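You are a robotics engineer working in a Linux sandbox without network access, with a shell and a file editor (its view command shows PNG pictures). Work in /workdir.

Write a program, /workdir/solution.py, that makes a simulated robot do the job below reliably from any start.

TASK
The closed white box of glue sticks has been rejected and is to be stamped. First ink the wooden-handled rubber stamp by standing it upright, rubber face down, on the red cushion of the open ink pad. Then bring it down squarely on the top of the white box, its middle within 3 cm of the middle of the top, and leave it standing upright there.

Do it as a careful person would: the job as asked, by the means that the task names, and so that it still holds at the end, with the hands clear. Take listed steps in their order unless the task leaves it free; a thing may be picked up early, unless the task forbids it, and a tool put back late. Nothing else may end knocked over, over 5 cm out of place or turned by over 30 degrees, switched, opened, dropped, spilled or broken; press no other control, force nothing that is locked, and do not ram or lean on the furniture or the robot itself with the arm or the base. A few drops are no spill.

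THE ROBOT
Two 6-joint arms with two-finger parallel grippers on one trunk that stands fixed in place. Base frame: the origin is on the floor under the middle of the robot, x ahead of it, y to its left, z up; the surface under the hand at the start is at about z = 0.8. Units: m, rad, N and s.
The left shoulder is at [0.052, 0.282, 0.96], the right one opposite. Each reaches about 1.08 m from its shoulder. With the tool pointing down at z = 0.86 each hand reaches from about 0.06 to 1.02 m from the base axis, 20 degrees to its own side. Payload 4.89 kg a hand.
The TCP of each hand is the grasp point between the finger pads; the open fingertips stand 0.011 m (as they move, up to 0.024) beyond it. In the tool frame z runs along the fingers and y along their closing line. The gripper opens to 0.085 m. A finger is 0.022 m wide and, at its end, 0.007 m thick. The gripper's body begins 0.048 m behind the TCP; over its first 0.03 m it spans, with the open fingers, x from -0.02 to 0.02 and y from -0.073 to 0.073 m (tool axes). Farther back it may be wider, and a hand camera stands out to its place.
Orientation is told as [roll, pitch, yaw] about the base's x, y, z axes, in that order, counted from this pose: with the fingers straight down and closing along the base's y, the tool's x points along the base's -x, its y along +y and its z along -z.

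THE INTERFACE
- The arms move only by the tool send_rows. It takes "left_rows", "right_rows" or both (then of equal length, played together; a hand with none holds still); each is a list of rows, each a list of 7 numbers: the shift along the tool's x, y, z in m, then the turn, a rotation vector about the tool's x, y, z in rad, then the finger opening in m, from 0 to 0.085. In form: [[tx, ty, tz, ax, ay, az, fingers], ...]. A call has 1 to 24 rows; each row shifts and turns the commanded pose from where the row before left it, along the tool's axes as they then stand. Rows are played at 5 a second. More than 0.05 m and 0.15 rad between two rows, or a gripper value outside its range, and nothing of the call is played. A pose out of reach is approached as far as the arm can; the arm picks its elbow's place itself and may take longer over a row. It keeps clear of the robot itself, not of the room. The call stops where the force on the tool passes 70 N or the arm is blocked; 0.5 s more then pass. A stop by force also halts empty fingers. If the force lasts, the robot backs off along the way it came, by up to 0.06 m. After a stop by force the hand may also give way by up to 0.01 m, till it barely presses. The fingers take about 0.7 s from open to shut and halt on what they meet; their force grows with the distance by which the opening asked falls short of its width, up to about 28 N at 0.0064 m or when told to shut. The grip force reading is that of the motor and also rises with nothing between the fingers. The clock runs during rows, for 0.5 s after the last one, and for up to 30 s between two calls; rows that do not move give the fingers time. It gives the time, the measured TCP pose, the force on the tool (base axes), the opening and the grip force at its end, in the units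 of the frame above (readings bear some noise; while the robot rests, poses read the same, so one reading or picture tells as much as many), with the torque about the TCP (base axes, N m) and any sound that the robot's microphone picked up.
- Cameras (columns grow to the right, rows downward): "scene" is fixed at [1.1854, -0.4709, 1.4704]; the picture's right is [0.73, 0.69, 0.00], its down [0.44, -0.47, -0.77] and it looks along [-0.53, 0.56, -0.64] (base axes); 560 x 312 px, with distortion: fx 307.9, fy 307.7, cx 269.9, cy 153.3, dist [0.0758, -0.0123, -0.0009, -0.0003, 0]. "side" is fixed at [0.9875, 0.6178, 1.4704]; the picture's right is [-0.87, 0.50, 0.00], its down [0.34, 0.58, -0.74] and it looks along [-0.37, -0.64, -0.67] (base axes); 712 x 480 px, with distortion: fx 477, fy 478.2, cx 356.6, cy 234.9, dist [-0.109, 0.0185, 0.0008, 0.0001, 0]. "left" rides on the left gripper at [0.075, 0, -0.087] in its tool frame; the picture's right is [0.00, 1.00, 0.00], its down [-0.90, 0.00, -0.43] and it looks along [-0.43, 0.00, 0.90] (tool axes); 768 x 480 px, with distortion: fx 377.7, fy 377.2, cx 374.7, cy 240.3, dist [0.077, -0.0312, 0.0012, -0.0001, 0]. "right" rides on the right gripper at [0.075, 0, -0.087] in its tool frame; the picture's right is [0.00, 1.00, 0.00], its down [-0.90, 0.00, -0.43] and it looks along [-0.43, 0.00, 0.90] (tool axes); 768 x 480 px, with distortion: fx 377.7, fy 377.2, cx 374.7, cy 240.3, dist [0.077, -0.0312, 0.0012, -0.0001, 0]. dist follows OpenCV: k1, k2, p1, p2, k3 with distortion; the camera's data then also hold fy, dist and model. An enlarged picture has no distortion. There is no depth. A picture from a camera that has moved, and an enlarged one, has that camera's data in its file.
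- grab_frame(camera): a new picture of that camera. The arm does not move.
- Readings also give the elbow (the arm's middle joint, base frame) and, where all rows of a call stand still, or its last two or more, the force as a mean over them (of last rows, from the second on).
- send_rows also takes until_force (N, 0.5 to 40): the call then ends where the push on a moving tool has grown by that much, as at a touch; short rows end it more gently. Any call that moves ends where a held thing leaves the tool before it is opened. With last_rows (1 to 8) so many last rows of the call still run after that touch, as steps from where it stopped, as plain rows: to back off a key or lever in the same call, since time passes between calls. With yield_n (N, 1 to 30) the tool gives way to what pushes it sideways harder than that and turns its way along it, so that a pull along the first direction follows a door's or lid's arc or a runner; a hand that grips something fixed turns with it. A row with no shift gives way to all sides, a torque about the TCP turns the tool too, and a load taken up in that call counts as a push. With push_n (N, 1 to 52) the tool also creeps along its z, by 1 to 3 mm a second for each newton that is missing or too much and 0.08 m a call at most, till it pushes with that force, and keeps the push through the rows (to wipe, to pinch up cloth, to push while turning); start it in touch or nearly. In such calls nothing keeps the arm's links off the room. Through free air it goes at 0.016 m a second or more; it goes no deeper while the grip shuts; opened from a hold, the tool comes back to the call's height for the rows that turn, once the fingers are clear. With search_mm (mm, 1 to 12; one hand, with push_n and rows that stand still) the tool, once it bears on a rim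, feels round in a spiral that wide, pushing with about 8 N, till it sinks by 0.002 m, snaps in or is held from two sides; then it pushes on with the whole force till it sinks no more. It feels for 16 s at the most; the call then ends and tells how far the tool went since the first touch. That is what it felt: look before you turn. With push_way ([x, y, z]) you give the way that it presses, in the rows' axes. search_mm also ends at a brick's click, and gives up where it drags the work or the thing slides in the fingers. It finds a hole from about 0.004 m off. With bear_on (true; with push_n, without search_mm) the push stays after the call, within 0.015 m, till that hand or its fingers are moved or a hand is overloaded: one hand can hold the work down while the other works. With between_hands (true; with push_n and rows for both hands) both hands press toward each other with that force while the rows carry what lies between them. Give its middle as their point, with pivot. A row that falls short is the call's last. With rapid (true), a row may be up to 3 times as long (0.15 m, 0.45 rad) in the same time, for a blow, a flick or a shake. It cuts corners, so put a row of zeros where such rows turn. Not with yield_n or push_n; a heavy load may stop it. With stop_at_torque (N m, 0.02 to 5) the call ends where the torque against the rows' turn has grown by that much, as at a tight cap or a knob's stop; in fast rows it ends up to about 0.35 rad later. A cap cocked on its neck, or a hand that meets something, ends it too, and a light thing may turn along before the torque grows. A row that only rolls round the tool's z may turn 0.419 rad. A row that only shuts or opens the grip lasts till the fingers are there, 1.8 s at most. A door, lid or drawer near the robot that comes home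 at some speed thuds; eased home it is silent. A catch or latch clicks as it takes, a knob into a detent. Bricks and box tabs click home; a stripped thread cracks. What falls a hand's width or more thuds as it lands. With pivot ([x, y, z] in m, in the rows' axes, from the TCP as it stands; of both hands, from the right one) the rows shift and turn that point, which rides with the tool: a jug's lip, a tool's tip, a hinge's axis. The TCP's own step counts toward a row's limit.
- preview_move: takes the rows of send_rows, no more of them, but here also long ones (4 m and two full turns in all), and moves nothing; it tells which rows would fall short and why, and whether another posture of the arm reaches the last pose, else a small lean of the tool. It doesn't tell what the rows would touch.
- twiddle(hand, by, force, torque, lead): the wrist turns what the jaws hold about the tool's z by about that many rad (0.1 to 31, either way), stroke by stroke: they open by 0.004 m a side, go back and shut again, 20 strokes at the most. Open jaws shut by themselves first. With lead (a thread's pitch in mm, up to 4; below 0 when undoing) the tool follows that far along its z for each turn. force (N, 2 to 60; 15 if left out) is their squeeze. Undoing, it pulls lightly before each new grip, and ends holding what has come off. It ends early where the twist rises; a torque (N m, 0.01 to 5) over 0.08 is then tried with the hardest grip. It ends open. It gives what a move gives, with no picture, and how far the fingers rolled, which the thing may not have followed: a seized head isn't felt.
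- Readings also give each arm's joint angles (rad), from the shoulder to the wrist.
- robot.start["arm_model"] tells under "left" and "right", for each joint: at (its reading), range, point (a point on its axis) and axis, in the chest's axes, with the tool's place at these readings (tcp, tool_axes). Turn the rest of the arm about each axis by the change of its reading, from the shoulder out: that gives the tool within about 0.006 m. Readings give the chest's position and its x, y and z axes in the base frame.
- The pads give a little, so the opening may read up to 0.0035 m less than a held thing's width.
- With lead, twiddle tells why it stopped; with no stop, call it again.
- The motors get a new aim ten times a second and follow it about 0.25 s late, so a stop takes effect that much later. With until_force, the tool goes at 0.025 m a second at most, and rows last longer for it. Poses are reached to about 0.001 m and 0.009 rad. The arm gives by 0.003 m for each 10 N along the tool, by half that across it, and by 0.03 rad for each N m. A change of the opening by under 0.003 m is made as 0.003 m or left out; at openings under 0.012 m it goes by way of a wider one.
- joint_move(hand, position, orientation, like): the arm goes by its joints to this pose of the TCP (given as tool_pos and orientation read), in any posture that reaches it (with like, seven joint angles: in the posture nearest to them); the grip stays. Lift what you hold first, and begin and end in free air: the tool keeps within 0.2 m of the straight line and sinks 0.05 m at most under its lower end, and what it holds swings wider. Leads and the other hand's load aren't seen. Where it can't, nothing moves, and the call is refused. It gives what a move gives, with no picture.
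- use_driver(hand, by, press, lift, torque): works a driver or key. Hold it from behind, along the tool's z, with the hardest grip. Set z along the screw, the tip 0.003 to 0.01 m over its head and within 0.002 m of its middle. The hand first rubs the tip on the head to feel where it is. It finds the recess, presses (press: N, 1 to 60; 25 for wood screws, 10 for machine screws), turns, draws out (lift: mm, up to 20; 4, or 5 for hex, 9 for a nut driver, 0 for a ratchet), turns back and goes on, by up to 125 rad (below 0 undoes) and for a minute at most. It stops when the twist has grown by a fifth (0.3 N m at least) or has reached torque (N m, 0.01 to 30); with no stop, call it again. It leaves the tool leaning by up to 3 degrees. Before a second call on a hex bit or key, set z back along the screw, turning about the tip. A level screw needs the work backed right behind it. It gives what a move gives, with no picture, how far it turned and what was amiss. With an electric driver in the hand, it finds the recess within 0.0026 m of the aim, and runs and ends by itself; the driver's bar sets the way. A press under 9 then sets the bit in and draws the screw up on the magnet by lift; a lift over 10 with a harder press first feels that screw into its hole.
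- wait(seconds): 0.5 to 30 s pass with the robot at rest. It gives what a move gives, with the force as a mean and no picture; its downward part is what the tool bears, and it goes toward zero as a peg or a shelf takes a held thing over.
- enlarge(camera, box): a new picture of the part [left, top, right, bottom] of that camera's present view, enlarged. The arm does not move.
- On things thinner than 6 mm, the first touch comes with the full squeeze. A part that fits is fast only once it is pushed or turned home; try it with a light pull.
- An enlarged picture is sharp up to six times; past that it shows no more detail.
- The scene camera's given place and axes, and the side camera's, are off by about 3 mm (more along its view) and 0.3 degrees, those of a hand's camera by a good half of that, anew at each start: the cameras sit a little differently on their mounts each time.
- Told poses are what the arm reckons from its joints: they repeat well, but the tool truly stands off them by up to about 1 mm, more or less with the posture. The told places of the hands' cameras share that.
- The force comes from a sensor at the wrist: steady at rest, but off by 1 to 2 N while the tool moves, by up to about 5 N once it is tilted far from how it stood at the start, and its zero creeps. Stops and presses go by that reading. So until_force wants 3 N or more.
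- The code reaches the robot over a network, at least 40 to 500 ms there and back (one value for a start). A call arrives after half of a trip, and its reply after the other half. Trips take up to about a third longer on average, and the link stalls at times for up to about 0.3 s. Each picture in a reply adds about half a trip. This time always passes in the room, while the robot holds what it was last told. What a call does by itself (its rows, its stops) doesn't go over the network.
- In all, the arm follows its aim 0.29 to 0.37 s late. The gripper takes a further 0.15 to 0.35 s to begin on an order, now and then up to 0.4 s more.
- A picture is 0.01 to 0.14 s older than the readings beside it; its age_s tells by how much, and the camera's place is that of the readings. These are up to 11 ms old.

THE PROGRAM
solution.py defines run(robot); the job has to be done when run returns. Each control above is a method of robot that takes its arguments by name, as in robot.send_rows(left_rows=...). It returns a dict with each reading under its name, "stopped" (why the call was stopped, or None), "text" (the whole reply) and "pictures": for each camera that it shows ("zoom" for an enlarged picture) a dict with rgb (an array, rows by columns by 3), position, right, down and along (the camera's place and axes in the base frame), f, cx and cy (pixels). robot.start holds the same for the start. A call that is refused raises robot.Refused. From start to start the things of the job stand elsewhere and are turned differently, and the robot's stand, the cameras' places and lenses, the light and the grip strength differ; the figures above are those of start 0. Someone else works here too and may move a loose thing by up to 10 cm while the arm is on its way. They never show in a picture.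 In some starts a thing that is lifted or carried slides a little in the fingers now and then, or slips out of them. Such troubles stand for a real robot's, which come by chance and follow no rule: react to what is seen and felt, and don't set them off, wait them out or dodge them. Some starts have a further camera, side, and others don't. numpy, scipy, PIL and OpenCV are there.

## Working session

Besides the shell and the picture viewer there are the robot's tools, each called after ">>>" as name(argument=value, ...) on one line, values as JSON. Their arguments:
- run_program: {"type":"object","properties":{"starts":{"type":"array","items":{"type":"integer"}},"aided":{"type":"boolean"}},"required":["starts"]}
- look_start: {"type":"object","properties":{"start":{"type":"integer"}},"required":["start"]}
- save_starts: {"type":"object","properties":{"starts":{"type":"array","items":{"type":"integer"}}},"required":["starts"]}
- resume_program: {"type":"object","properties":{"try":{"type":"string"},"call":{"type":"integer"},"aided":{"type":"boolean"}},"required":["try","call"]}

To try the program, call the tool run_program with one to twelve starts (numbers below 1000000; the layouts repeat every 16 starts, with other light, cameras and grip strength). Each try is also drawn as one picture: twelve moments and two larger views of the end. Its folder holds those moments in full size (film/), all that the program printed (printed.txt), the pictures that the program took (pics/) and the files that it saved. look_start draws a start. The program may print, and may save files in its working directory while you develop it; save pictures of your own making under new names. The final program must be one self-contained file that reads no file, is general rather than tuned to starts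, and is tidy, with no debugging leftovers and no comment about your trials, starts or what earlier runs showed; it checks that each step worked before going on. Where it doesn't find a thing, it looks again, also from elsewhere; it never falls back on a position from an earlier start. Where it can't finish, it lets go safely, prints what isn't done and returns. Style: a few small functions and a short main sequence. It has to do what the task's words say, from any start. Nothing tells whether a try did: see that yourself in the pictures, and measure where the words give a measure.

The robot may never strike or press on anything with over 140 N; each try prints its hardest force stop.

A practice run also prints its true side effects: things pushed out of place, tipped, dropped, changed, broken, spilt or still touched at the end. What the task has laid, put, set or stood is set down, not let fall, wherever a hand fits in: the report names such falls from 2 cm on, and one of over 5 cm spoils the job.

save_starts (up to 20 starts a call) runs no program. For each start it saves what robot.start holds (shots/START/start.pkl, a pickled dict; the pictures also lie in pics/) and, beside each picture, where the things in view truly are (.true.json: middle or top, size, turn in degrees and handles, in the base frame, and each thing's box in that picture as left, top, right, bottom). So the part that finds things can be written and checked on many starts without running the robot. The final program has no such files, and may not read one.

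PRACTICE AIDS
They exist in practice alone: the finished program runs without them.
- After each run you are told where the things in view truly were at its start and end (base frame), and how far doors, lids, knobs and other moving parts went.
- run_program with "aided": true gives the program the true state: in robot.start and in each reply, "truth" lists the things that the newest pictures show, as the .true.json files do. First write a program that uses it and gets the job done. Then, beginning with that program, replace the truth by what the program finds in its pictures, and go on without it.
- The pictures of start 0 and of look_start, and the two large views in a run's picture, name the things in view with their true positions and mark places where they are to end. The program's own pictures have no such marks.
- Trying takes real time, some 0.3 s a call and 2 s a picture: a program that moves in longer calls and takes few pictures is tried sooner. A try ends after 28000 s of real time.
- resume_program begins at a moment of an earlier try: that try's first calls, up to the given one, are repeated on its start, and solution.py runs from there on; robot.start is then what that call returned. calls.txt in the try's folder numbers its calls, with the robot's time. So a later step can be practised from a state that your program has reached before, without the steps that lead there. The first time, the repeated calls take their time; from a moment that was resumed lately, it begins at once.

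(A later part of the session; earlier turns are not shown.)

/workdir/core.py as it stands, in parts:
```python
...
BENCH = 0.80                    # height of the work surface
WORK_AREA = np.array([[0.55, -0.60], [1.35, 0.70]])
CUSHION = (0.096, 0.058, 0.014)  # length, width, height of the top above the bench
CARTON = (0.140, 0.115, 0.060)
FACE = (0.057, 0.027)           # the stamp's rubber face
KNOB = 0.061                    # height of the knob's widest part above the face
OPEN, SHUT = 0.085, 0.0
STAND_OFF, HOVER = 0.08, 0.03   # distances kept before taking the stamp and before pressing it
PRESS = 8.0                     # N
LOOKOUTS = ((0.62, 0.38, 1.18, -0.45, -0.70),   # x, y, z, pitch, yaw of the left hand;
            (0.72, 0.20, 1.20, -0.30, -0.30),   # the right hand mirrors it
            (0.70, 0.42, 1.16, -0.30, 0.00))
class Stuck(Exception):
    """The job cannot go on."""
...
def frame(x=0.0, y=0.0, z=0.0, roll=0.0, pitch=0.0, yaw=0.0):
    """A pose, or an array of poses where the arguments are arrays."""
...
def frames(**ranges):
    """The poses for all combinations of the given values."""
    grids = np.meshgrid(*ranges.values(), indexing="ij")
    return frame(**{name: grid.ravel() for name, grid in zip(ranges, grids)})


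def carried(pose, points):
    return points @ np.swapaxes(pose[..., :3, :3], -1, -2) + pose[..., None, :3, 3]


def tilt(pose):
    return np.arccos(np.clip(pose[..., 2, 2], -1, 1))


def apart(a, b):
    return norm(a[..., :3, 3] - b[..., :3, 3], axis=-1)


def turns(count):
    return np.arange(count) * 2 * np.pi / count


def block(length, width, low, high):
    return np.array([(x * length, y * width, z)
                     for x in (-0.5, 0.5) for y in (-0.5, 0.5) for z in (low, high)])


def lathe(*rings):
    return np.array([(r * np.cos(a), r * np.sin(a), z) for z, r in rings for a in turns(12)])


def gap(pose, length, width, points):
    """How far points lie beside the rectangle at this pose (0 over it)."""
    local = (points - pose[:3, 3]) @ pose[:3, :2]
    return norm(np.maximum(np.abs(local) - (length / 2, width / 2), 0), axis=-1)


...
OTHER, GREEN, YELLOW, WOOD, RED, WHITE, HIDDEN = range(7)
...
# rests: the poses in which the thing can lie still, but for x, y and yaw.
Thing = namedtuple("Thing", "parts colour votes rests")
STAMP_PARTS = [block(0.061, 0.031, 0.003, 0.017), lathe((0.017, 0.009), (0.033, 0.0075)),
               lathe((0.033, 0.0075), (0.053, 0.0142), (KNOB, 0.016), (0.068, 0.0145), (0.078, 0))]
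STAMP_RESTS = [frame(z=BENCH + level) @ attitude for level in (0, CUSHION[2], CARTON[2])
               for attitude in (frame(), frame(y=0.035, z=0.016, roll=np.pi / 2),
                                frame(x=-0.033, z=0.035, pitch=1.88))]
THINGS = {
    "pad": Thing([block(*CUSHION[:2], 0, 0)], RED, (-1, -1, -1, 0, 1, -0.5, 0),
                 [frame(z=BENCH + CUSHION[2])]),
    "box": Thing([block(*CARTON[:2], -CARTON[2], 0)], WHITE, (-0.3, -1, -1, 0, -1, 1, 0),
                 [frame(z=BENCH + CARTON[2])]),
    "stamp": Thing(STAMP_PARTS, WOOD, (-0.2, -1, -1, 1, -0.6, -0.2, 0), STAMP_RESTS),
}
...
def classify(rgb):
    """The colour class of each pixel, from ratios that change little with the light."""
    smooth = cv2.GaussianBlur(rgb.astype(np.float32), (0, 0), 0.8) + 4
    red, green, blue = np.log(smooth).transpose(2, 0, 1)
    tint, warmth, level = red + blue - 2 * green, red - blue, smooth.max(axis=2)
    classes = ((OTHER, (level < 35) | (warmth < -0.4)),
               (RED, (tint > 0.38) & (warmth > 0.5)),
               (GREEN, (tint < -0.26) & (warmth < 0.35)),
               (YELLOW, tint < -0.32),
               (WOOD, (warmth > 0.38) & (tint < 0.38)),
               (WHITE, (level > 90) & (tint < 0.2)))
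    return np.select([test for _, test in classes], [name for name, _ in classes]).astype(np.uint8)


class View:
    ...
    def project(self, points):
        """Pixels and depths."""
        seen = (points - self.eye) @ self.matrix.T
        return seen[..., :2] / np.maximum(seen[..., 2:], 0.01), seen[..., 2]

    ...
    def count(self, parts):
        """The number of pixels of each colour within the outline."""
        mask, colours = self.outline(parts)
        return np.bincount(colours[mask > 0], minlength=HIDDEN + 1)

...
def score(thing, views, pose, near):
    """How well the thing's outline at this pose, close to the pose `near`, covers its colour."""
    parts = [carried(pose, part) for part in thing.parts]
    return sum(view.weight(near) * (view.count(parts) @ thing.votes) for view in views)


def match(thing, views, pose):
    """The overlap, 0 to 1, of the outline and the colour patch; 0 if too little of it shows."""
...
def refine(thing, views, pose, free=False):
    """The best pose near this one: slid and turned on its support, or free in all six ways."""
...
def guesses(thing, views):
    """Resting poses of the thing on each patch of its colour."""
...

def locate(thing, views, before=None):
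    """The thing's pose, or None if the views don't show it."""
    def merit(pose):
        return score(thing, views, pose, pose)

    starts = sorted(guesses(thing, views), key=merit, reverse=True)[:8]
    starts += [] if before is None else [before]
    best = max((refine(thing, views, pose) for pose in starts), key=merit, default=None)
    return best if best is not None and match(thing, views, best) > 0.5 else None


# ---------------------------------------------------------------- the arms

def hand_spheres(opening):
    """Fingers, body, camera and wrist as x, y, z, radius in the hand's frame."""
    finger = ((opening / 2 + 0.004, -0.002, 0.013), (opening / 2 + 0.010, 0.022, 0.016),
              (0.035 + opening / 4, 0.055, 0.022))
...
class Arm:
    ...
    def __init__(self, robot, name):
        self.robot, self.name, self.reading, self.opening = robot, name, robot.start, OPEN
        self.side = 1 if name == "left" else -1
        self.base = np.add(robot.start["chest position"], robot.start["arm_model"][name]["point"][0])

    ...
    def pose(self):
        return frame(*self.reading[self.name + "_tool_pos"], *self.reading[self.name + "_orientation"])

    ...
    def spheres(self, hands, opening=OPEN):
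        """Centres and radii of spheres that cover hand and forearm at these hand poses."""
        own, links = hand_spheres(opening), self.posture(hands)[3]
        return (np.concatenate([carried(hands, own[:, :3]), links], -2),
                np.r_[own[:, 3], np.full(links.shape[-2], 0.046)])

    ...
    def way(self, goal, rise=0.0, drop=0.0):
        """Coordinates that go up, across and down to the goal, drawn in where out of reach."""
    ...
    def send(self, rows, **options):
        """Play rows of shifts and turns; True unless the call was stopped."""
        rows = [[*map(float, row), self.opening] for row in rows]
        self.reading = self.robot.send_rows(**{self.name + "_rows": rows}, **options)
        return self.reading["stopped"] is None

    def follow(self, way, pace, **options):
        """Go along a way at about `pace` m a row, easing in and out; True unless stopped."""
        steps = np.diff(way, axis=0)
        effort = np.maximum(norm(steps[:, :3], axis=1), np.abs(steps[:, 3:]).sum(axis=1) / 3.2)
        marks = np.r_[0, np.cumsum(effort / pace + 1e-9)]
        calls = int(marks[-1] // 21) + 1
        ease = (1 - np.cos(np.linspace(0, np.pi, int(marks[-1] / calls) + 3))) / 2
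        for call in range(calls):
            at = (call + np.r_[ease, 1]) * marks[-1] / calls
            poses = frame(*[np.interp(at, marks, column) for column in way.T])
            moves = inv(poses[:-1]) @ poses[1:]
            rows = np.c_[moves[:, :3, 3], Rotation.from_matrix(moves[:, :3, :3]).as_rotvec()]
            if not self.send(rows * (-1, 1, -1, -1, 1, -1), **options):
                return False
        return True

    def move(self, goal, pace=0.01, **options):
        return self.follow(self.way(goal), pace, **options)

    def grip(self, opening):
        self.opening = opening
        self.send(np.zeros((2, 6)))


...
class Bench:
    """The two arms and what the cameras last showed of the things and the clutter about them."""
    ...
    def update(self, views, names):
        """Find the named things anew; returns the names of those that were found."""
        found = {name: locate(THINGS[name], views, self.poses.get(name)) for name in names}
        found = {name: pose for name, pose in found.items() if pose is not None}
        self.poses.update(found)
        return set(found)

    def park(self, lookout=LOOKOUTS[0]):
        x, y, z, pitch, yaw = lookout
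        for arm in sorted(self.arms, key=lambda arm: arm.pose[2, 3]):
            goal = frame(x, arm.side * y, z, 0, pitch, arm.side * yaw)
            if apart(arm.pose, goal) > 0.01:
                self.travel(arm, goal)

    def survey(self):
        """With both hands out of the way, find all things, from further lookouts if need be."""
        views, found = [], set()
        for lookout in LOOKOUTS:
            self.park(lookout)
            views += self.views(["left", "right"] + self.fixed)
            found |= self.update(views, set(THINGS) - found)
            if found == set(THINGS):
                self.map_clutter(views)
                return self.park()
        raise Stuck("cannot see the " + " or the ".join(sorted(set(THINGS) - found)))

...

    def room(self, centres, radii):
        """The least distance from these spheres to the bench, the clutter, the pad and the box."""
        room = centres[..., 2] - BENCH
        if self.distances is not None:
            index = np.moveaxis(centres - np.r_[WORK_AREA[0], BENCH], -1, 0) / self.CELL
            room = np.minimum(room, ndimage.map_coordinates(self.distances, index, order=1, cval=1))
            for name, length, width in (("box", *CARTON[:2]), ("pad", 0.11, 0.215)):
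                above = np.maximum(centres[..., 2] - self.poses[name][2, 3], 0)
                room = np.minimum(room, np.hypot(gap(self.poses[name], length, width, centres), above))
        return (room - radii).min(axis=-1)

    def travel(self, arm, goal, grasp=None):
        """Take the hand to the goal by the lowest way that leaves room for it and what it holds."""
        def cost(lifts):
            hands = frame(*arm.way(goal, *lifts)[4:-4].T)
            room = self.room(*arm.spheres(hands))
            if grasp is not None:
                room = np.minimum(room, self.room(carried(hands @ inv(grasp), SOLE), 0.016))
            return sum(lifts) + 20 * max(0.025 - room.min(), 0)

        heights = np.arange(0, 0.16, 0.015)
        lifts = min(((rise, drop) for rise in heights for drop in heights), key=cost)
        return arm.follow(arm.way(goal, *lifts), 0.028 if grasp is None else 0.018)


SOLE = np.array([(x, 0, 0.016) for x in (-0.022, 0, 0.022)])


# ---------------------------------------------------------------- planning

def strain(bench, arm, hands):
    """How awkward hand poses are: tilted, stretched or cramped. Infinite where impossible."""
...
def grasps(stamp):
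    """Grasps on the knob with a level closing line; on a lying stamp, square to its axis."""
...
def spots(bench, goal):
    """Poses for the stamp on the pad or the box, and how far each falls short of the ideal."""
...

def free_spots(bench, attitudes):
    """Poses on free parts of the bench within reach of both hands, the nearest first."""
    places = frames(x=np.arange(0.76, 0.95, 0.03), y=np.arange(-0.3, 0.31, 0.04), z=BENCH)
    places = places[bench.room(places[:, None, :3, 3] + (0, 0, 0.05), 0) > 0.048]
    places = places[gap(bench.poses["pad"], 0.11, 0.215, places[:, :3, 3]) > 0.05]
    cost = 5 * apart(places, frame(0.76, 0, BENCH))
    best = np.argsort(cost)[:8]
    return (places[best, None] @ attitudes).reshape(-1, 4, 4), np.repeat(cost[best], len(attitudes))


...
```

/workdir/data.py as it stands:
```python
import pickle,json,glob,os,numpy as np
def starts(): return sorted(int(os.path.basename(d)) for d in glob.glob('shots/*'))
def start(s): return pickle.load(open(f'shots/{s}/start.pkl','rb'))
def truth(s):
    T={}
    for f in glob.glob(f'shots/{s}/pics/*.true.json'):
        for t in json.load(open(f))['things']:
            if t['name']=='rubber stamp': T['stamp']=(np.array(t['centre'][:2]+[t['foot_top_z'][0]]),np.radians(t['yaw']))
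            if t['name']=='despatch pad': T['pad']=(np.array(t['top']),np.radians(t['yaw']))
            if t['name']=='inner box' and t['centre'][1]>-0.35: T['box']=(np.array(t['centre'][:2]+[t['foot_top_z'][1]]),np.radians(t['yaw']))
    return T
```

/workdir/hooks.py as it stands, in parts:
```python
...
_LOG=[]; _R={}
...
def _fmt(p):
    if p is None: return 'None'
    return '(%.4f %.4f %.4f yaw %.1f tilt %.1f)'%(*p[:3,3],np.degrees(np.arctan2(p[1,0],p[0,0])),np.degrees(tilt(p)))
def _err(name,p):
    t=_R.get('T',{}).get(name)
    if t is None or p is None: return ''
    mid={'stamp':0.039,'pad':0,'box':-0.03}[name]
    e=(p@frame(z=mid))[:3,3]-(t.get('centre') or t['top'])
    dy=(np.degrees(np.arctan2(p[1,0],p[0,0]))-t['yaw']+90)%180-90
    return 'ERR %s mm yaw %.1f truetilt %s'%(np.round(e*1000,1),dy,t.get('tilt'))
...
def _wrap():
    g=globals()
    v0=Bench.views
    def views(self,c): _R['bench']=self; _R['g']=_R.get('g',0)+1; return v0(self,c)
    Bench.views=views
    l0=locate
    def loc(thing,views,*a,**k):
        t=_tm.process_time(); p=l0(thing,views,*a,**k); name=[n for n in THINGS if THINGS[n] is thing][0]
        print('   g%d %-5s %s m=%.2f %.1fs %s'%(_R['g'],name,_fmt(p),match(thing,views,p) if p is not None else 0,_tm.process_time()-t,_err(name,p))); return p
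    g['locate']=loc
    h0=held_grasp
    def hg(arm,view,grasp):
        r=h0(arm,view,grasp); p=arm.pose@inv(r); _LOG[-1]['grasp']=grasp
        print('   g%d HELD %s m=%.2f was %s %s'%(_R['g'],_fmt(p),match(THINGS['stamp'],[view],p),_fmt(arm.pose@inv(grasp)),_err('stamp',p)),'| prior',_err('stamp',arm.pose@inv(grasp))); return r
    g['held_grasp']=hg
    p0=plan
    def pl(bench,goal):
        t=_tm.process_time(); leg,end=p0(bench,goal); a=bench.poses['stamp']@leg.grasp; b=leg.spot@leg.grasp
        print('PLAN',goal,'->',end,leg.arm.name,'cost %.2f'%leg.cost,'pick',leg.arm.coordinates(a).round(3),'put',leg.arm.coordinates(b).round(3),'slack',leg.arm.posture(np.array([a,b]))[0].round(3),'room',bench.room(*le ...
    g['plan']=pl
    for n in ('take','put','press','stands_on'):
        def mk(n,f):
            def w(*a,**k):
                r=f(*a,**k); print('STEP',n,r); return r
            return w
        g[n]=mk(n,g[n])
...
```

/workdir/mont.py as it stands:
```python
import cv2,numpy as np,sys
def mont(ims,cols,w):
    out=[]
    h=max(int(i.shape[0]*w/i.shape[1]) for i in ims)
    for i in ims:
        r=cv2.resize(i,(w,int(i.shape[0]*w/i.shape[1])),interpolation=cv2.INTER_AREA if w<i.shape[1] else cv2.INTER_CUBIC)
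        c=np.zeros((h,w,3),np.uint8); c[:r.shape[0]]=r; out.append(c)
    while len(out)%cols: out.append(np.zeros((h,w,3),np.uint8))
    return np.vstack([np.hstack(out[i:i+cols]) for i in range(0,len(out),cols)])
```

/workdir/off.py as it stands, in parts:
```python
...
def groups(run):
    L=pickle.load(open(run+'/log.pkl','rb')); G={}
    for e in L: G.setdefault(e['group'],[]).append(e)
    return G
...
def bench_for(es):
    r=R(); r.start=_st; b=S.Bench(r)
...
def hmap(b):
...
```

View /workdir/v/a.png

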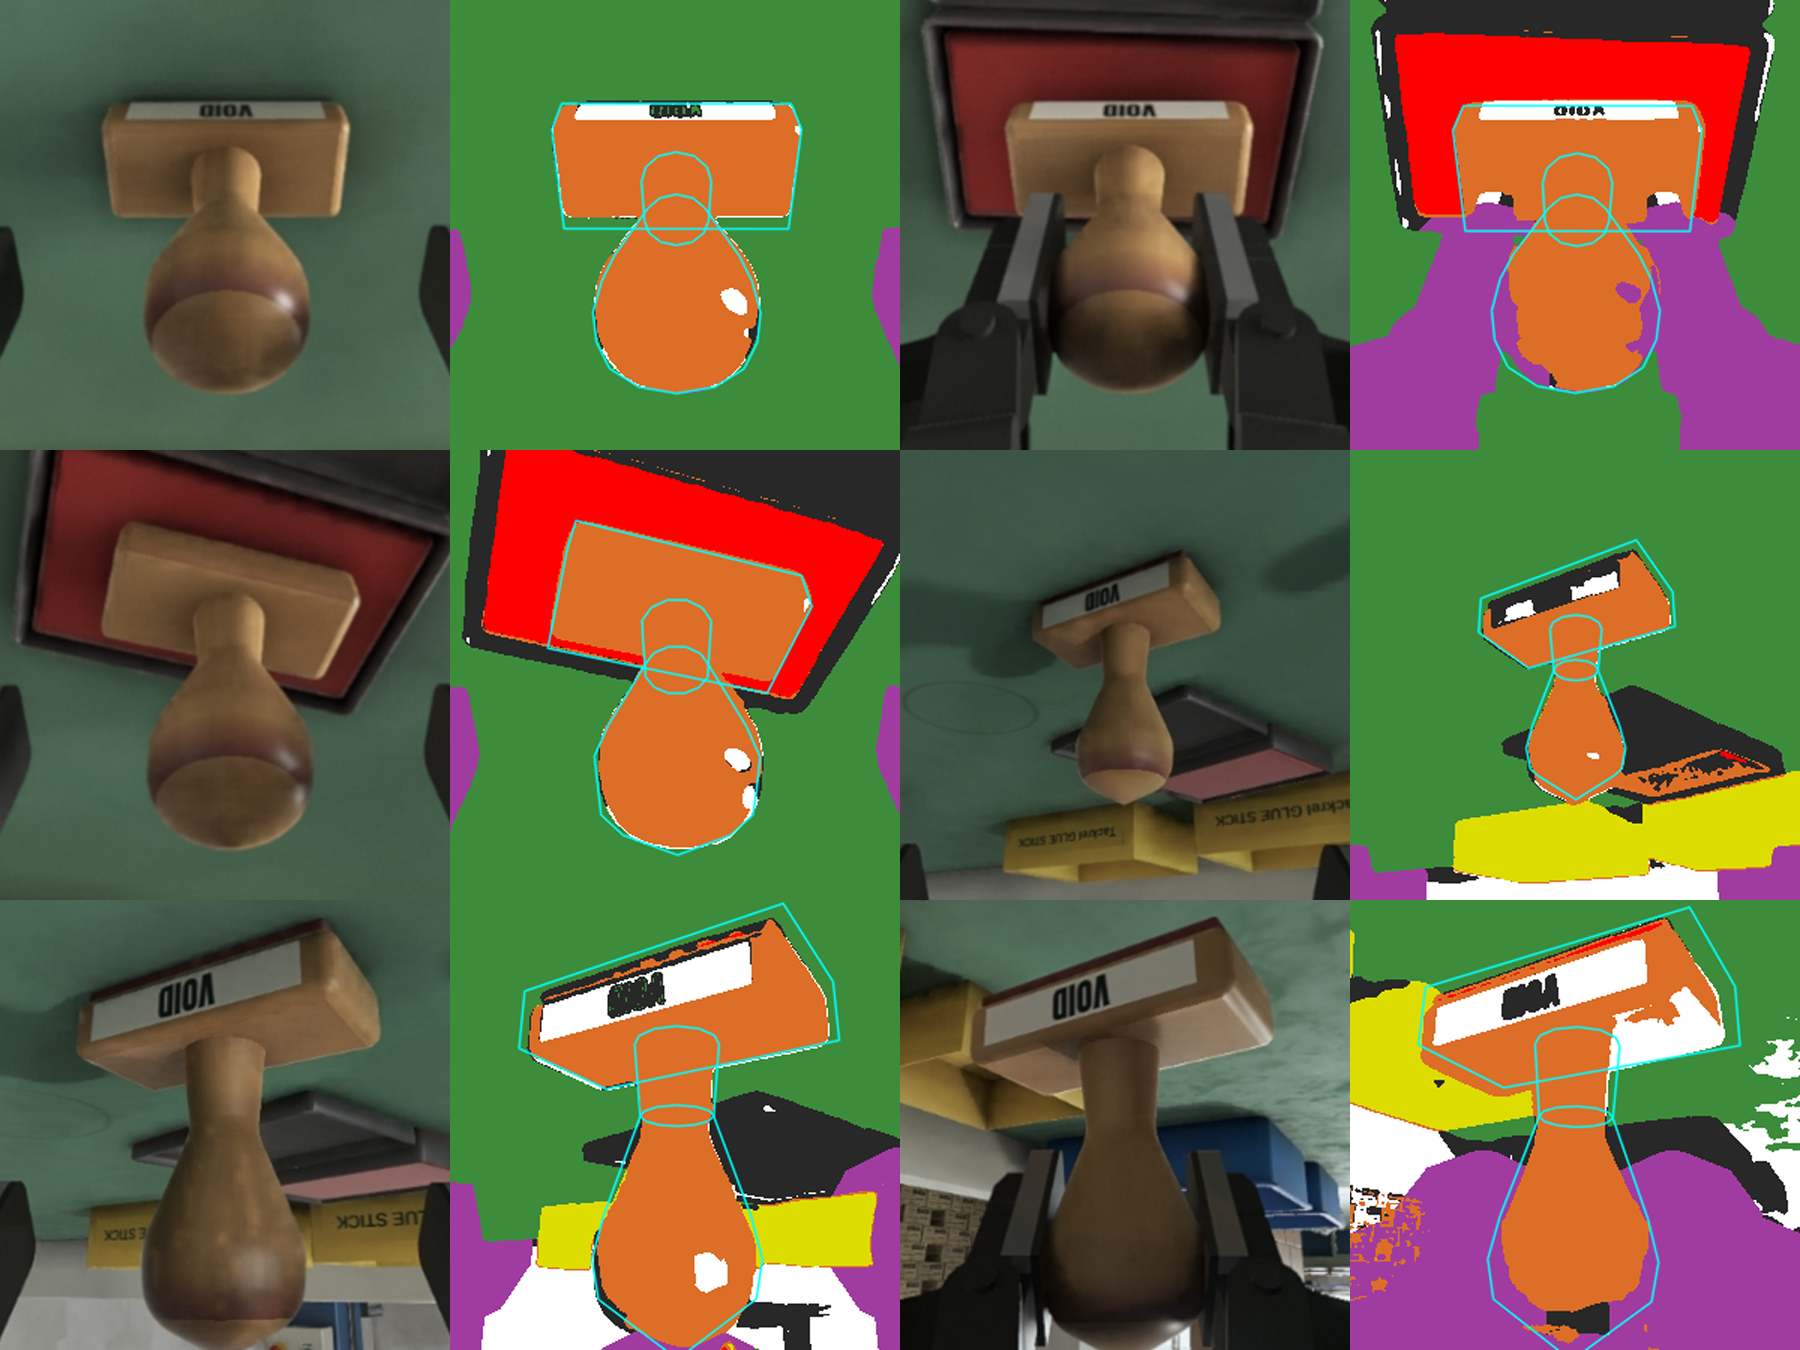

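```bash
cd /workdir; python3 - <<'E'
import re
s=open('core.py').read()
def rep(a,b,n=1):
    global s
    assert s.count(a)>=1,a
    s=s.replace(a,b) if n==0 else s.replace(a,b,n)
rep('''LOOKOUTS = ((0.62, 0.38, 1.18, -0.45, -0.70),''','''LOOKOUTS = ((0.66, 0.38, 1.22, -0.52, -0.75),''')
rep('''STAMP_PARTS = [block(0.061, 0.031, 0.003, 0.017), lathe((0.017, 0.009), (0.033, 0.0075)),
               lathe((0.033, 0.0075), (0.053, 0.0142), (KNOB, 0.016), (0.068, 0.0145), (0.078, 0))]''',
'''STAMP_PARTS = [np.vstack([block(0.057, 0.024, 0.002, 0.0175), block(0.060, 0.027, 0.005, 0.015)]),
               lathe((0.017, 0.009), (0.033, 0.0075)),
               lathe((0.033, 0.0075), (0.053, 0.0145), (KNOB, 0.016), (0.069, 0.014), (0.078, 0))]
STAMP_BALLS = np.array([(-0.02, 0, 0.016), (0, 0, 0.016), (0.02, 0, 0.016), (0, 0, KNOB)])''')
rep('''(RED, (tint > 0.38) & (warmth > 0.5)),''','''(RED, (tint > 0.2) & (warmth > 0.18) & (tint > 0.5 * warmth)),''')
rep('''(WOOD, (warmth > 0.38) & (tint < 0.38)),''','''(WOOD, warmth > 0.38),''')
rep(s[s.index('def locate('):s.index('# ---------------------------------------------------------------- the arms')],
'''def locate(thing, views, before=None):
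    """The thing's pose, or None if the views don't show it. It is sought first where it was."""
    def merit(pose):
        return score(thing, views, pose, pose)

    poses = [] if before is None else [refine(thing, views, before)]
    if poses and match(thing, views, poses[0]) > 0.8:
        return poses[0]
    starts = sorted(guesses(thing, views), key=merit, reverse=True)[:10]
    poses += [refine(thing, views, pose) for pose in starts]
    poses = [pose for pose in poses if match(thing, views, pose) > 0.5
             and (before is None or apart(pose, before) < thing.roams)]
    return max(poses, key=merit, default=None)


''')
rep('"parts colour votes rests")','"parts colour votes rests roams")')
rep('[frame(z=BENCH + CUSHION[2])]),','[frame(z=BENCH + CUSHION[2])], 0.2),')
rep('[frame(z=BENCH + CARTON[2])]),','[frame(z=BENCH + CARTON[2])], 0.2),')
rep('(-0.2, -1, -1, 1, -0.6, -0.2, 0), STAMP_RESTS),','(-0.1, -1, -1, 1, -0.6, -0.1, 0), STAMP_RESTS, np.inf),')
rep('''            if not self.send(rows * (-1, 1, -1, -1, 1, -1), **options):
                return False''','''            if not self.send(rows * (-1, 1, -1, -1, 1, -1), **options) or apart(self.pose, poses[-1]) > 0.015:
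                return False''')
rep(s[s.index('    def survey(self):'):s.index('    def room(self')],
'''    def survey(self, *needed):
        """With both hands out of the way, find the things; try further lookouts for those needed."""
        views, found = [], set()
        for lookout in LOOKOUTS:
            self.park(lookout)
            views += self.views(["left", "right"] + self.fixed)
            found |= self.update(views, [name for name in THINGS if name not in found])
            if found >= set(needed):
                self.map_clutter(views)
                return self.park()
        raise Stuck("cannot see the " + " or the ".join(sorted(set(needed) - found)))

    def map_clutter(self, views):
        """Count as clutter what stands on the bench where no view shows green through it."""
        low, high = np.r_[WORK_AREA[0], BENCH], np.r_[WORK_AREA[1], BENCH + 0.2]
        cells = np.stack(np.meshgrid(*[np.arange(a, b, self.CELL) for a, b in zip(low, high)],
                                     indexing="ij"), -1)
        solid = cells[..., 2] < BENCH + 0.105
        for view in views:
            clear = cv2.erode(np.uint8(np.isin(view.colours, (GREEN, RED, WOOD))), np.ones((5, 5)))
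            pixels, _ = view.project(cells)
            solid &= ndimage.map_coordinates(clear, [pixels[..., 1], pixels[..., 0]], order=0) == 0
        solid[..., :2] = solid[..., 2:3]
        solid = np.logical_and.accumulate(solid, axis=2)
        tins = [gap(self.poses["pad"] @ frame(y=side * 0.036), 0.11, 0.144, cells) for side in (-1, 1)]
        solid &= max(tins, key=lambda tin: solid[tin == 0].sum()) > 0.015
        solid &= gap(self.poses["box"], *CARTON[:2], cells) > 0.025
        solid &= gap(frame(*self.poses["stamp"][:2, :] @ (0, 0, 0.035, 1)), 0, 0, cells) > 0.05
        self.distances = (ndimage.distance_transform_edt(~solid) - 0.5) * self.CELL

''')
rep('''    def travel(self, arm, goal, grasp=None):''','''    def travel(self, arm, goal):''')
rep('''        def cost(lifts):
            hands = frame(*arm.way(goal, *lifts)[4:-4].T)
            room = self.room(*arm.spheres(hands))
            if grasp is not None:
                room = np.minimum(room, self.room(carried(hands @ inv(grasp), SOLE), 0.016))
            return sum(lifts) + 20 * max(0.025 - room.min(), 0)
''','''        def cost(lifts):
            hands = frame(*arm.way(goal, *lifts)[4:-4].T)
            centres, radii = arm.spheres(hands)
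            room = self.room(centres, radii).min()
            if arm.holding:
                room = min(room, self.room(carried(hands @ inv(arm.grasp), STAMP_BALLS), 0.016).min())
            elif "stamp" in self.poses:
                balls = carried(self.poses["stamp"], STAMP_BALLS)[:, None, None]
                room = min(room, (norm(centres - balls, axis=-1) - radii - 0.016).min())
            return sum(lifts) + 20 * max(0.025 - room, 0)
''')
rep('0.028 if grasp is None else 0.018)','0.018 if arm.holding else 0.028)')
rep('''SOLE = np.array([(x, 0, 0.016) for x in (-0.022, 0, 0.022)])


''','')
rep('''        self.side = 1 if name == "left" else -1
''','''        self.side, self.grasp = 1 if name == "left" else -1, None
''')
s=s[:s.index('def free_spots(')]+'''def free_spots(bench, attitude=frame(), count=8):
    """Poses for the stamp on free parts of the bench that both hands reach, and their costs."""
    places = frames(x=np.arange(0.76, 0.95, 0.03), y=np.arange(-0.3, 0.31, 0.04), z=BENCH)
    room = bench.room(places[:, None, :3, 3] + (0, 0, 0.09), 0)
    places = places[(room > 0.088) & (gap(bench.poses["pad"], 0.11, 0.215, places[:, :3, 3]) > 0.05)]
    cost = 5 * apart(places, frame(0.76, 0, BENCH))
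    best = np.argsort(cost)[:count]
    return (places[best, None] @ frame(yaw=turns(12)) @ attitude).reshape(-1, 4, 4), np.repeat(cost[best], 12)


def put_strain(bench, arm, hands):
    return strain(bench, arm, hands) + strain(bench, arm, frame(z=HOVER) @ hands)


Leg = namedtuple("Leg", "cost arm grasp spot")


def legs(bench, stamp, targets, penalties):
    """For each target that can be reached, the easiest way there in one grasp; the best first."""
    found = []
    for arm in bench.arms:
        hands = stamp @ grasps(stamp)
        taking = strain(bench, arm, hands) + strain(bench, arm, hands @ frame(z=STAND_OFF))
        options, taking = inv(stamp) @ hands[taking < np.inf], taking[taking < np.inf]
        if len(options):
            costs = taking + put_strain(bench, arm, targets[:, None] @ options) + penalties[:, None]
            found += [Leg(row.min(), arm, options[row.argmin()], target)
                      for row, target in zip(costs, targets) if row.min() < np.inf]
    return sorted(found, key=lambda leg: leg.cost)


def attitude(stamp):
    """The stamp's pose moved to the origin, its middle over it and its lowest point level with it."""
    points = carried(stamp, np.vstack(STAMP_PARTS))
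    return frame(*-(stamp @ (0, 0, 0.035, 1))[:2], -points[:, 2].min()) @ stamp


def plan(bench, goal):
    """The next leg, and whether it ends on the goal.

    Where no single grasp will do, the stamp is first stood on the bench, and a lying stamp
    that cannot be raised as it lies is first laid the other way round.
    """
    stamp = bench.poses["stamp"]
    stages = [spots(bench, goal), free_spots(bench), free_spots(bench, attitude(stamp))]
    for n, stage in enumerate(stages):
        for leg in legs(bench, stamp, *stage)[:60]:
            if n == 0 or legs(bench, leg.spot, *stages[n - 1]):
                return leg, n == 0
    raise Stuck("no hand can bring the stamp to the " + goal)


# ---------------------------------------------------------------- handling

def take(bench, arm, grasp):
    """Close in on the stamp, looking at each step, and grip its knob; True if it is held."""
    planned = dict(bench.poses)
    hand, aim = planned["stamp"] @ grasp, planned["stamp"] @ frame(z=KNOB)
    if not bench.travel(arm, hand @ frame(z=STAND_OFF)):
        return False
    for distance in (0.03, 0.0, 0.0):
        found = bench.update(bench.views(["left", "right"]), THINGS)
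        knob = bench.poses["stamp"] @ frame(z=KNOB)
        if "stamp" not in found or apart(knob, aim) > 0.015:
            return False
        if any(apart(bench.poses[name], planned[name]) > 0.03 for name in ("pad", "box")):
            return False
        goal = frame(*(knob - aim)[:3, 3]) @ hand @ frame(z=distance)
        if apart(goal, arm.pose) > 0.002 and not arm.move(goal, until_force=10):
            return False
    arm.grip(SHUT)
    arm.grasp = inv(bench.poses["stamp"]) @ arm.pose
    return arm.holding


def check_grasp(arm, view):
    """Correct the grasp if the hand's camera shows that the stamp has moved in the fingers."""
    stamp, expected = THINGS["stamp"], arm.pose @ inv(arm.grasp)
    seen = refine(stamp, [view], expected, free=True)
    if match(stamp, [view], seen) > max(0.5, match(stamp, [view], expected) + 0.05):
        arm.grasp = inv(seen) @ arm.pose


def unlike(a, b):
    """How much two poses differ but for their height; 0.05 rad counts as 0.005 m."""
    step = inv(a) @ b
    turn = np.arccos(np.clip((np.trace(step[..., :3, :3], axis1=-2, axis2=-1) - 1) / 2, -1, 1))
    return norm((a - b)[..., :2, 3], axis=-1) + 0.1 * turn


def touch(arm, depth):
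    """Lower the held stamp by at most this depth; True if it came to rest on something."""
    stopped = not arm.move(frame(z=-depth) @ arm.pose, pace=0.0012, until_force=4)
    return stopped and arm.holding and arm.reading["stopped"] is not None


def put(bench, arm, choices, spot):
    """Bring the held stamp down on the best of choices(), looking before each step.

    True once it rests there, still in the hand.
    """
    for _ in range(8):
        targets, penalties = choices()
        costs = put_strain(bench, arm, targets @ arm.grasp) + penalties + 30 * unlike(targets, spot)
        if not np.isfinite(costs).any():
            return False
        spot = targets[costs.argmin()]
        hand = spot @ arm.grasp
        off, height = unlike(arm.pose, hand), arm.pose[2, 3] - hand[2, 3]
        if off > 0.025 or height < 0:
            bench.travel(arm, frame(z=HOVER) @ hand)
        elif off > 0.008 or height > 0.02:
            arm.move(frame(z=0.012) @ hand)
        elif touch(arm, height + 0.009) and abs(arm.pose[2, 3] - hand[2, 3]) < 0.008:
            bench.poses["stamp"] = spot
            return True
        elif arm.holding:
            arm.move(frame(z=HOVER) @ arm.pose)
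        if not arm.holding:
            return False
        views = bench.views(["left", "right"])
        check_grasp(arm, views[bench.arms.index(arm)])
        bench.update(views, ("pad", "box"))
    return False


def press(arm):
    """Press the resting stamp straight down; True if the hand felt the push."""
    before = arm.reading[arm.name + "_force"][2]
    arm.send(np.zeros((6, 6)), push_n=PRESS, push_way=(arm.pose[2, :3] * (1, -1, 1)).tolist())
    return arm.holding and arm.reading[arm.name + "_force"][2] - before > PRESS / 4


def let_go(bench, arm, resting):
    """Open the hand and draw it back; a stamp still in the air is first stood on the bench."""
    if arm.holding and not resting:
        if not put(bench, arm, lambda: free_spots(bench, count=40), arm.pose @ inv(arm.grasp)):
            if arm.holding:
                touch(arm, arm.pose[2, 3] - BENCH)
    arm.grip(OPEN)
    arm.move(arm.pose @ frame(z=STAND_OFF), pace=0.015)


def stands_on(bench, goal):
    """Whether the stamp was last seen upright on the goal, and well placed there."""
    local = inv(bench.poses[goal]) @ bench.poses["stamp"]
    if tilt(local) > 0.1 or abs(local[2, 3]) > 0.006:
        return False
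    if goal == "box":
        return norm(local[:2, 3]) < 0.022
    return gap(frame(), *CUSHION[:2], carried(local, block(*FACE, 0, 0))).max() < 0.002


def stamp_on(bench, goal):
    """Press the stamp on the goal and leave it standing there."""
    for _ in range(10):
        (_, arm, grasp, spot), direct = plan(bench, goal)
        choices = (lambda: spots(bench, goal)) if direct else (lambda: (spot[None], 0))
        resting = take(bench, arm, grasp) and put(bench, arm, choices, spot)
        pressed = resting and direct and press(arm)
        let_go(bench, arm, resting)
        bench.survey("stamp", goal)
        if pressed and stands_on(bench, goal):
            return
    raise Stuck("the stamp would not stand on the " + goal)


def run(robot):
    bench = Bench(robot)
    try:
        bench.survey(*THINGS)
        stamp_on(bench, "pad")
        stamp_on(bench, "box")
        print("Done: the stamp is inked and stands on the white box.")
    except Stuck as why:
        print("Not done:", why)
'''
open('core.py','w').write(s)
s=open('hooks.py').read()
rep(s[s.index("    h0=held_grasp"):s.index("    p0=plan")],'''    h0=check_grasp
    def hg(arm,view):
        old=arm.grasp; _LOG[-1]['grasp']=old; _LOG[-1]['hand']=arm.name; h0(arm,view); q=arm.pose@inv(old); p=refine(THINGS['stamp'],[view],q,free=True)
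        print('   g%d HELD%s %s m=%.2f (%.2f) %s'%(_R['g'],'*' if arm.grasp is not old else ' ',_fmt(p),match(THINGS['stamp'],[view],p),match(THINGS['stamp'],[view],q),_err('stamp',p)),'| prior',_err('stamp',q))
    g['check_grasp']=hg
''')
rep("('take','put','press','stands_on')","('take','put','touch','press','stands_on')")
open('hooks.py','w').write(s)
E
cat core.py hooks.py > solution.py
python3 -c "
from off import *
ims=[]
for run in ('runs/005_start0','runs/005_start12'):
    G=groups(run); b,vs=bench_for(G[1]); b.update(vs,S.THINGS); b.map_clutter(vs)
    ims+=[hmap(b)]; print(S.plan(b,'pad')[0].cost)
cv2.imwrite('v/a.png',mont(ims,2,650))
"
```

```text
0.08081826130421427
4.034508392313189
```

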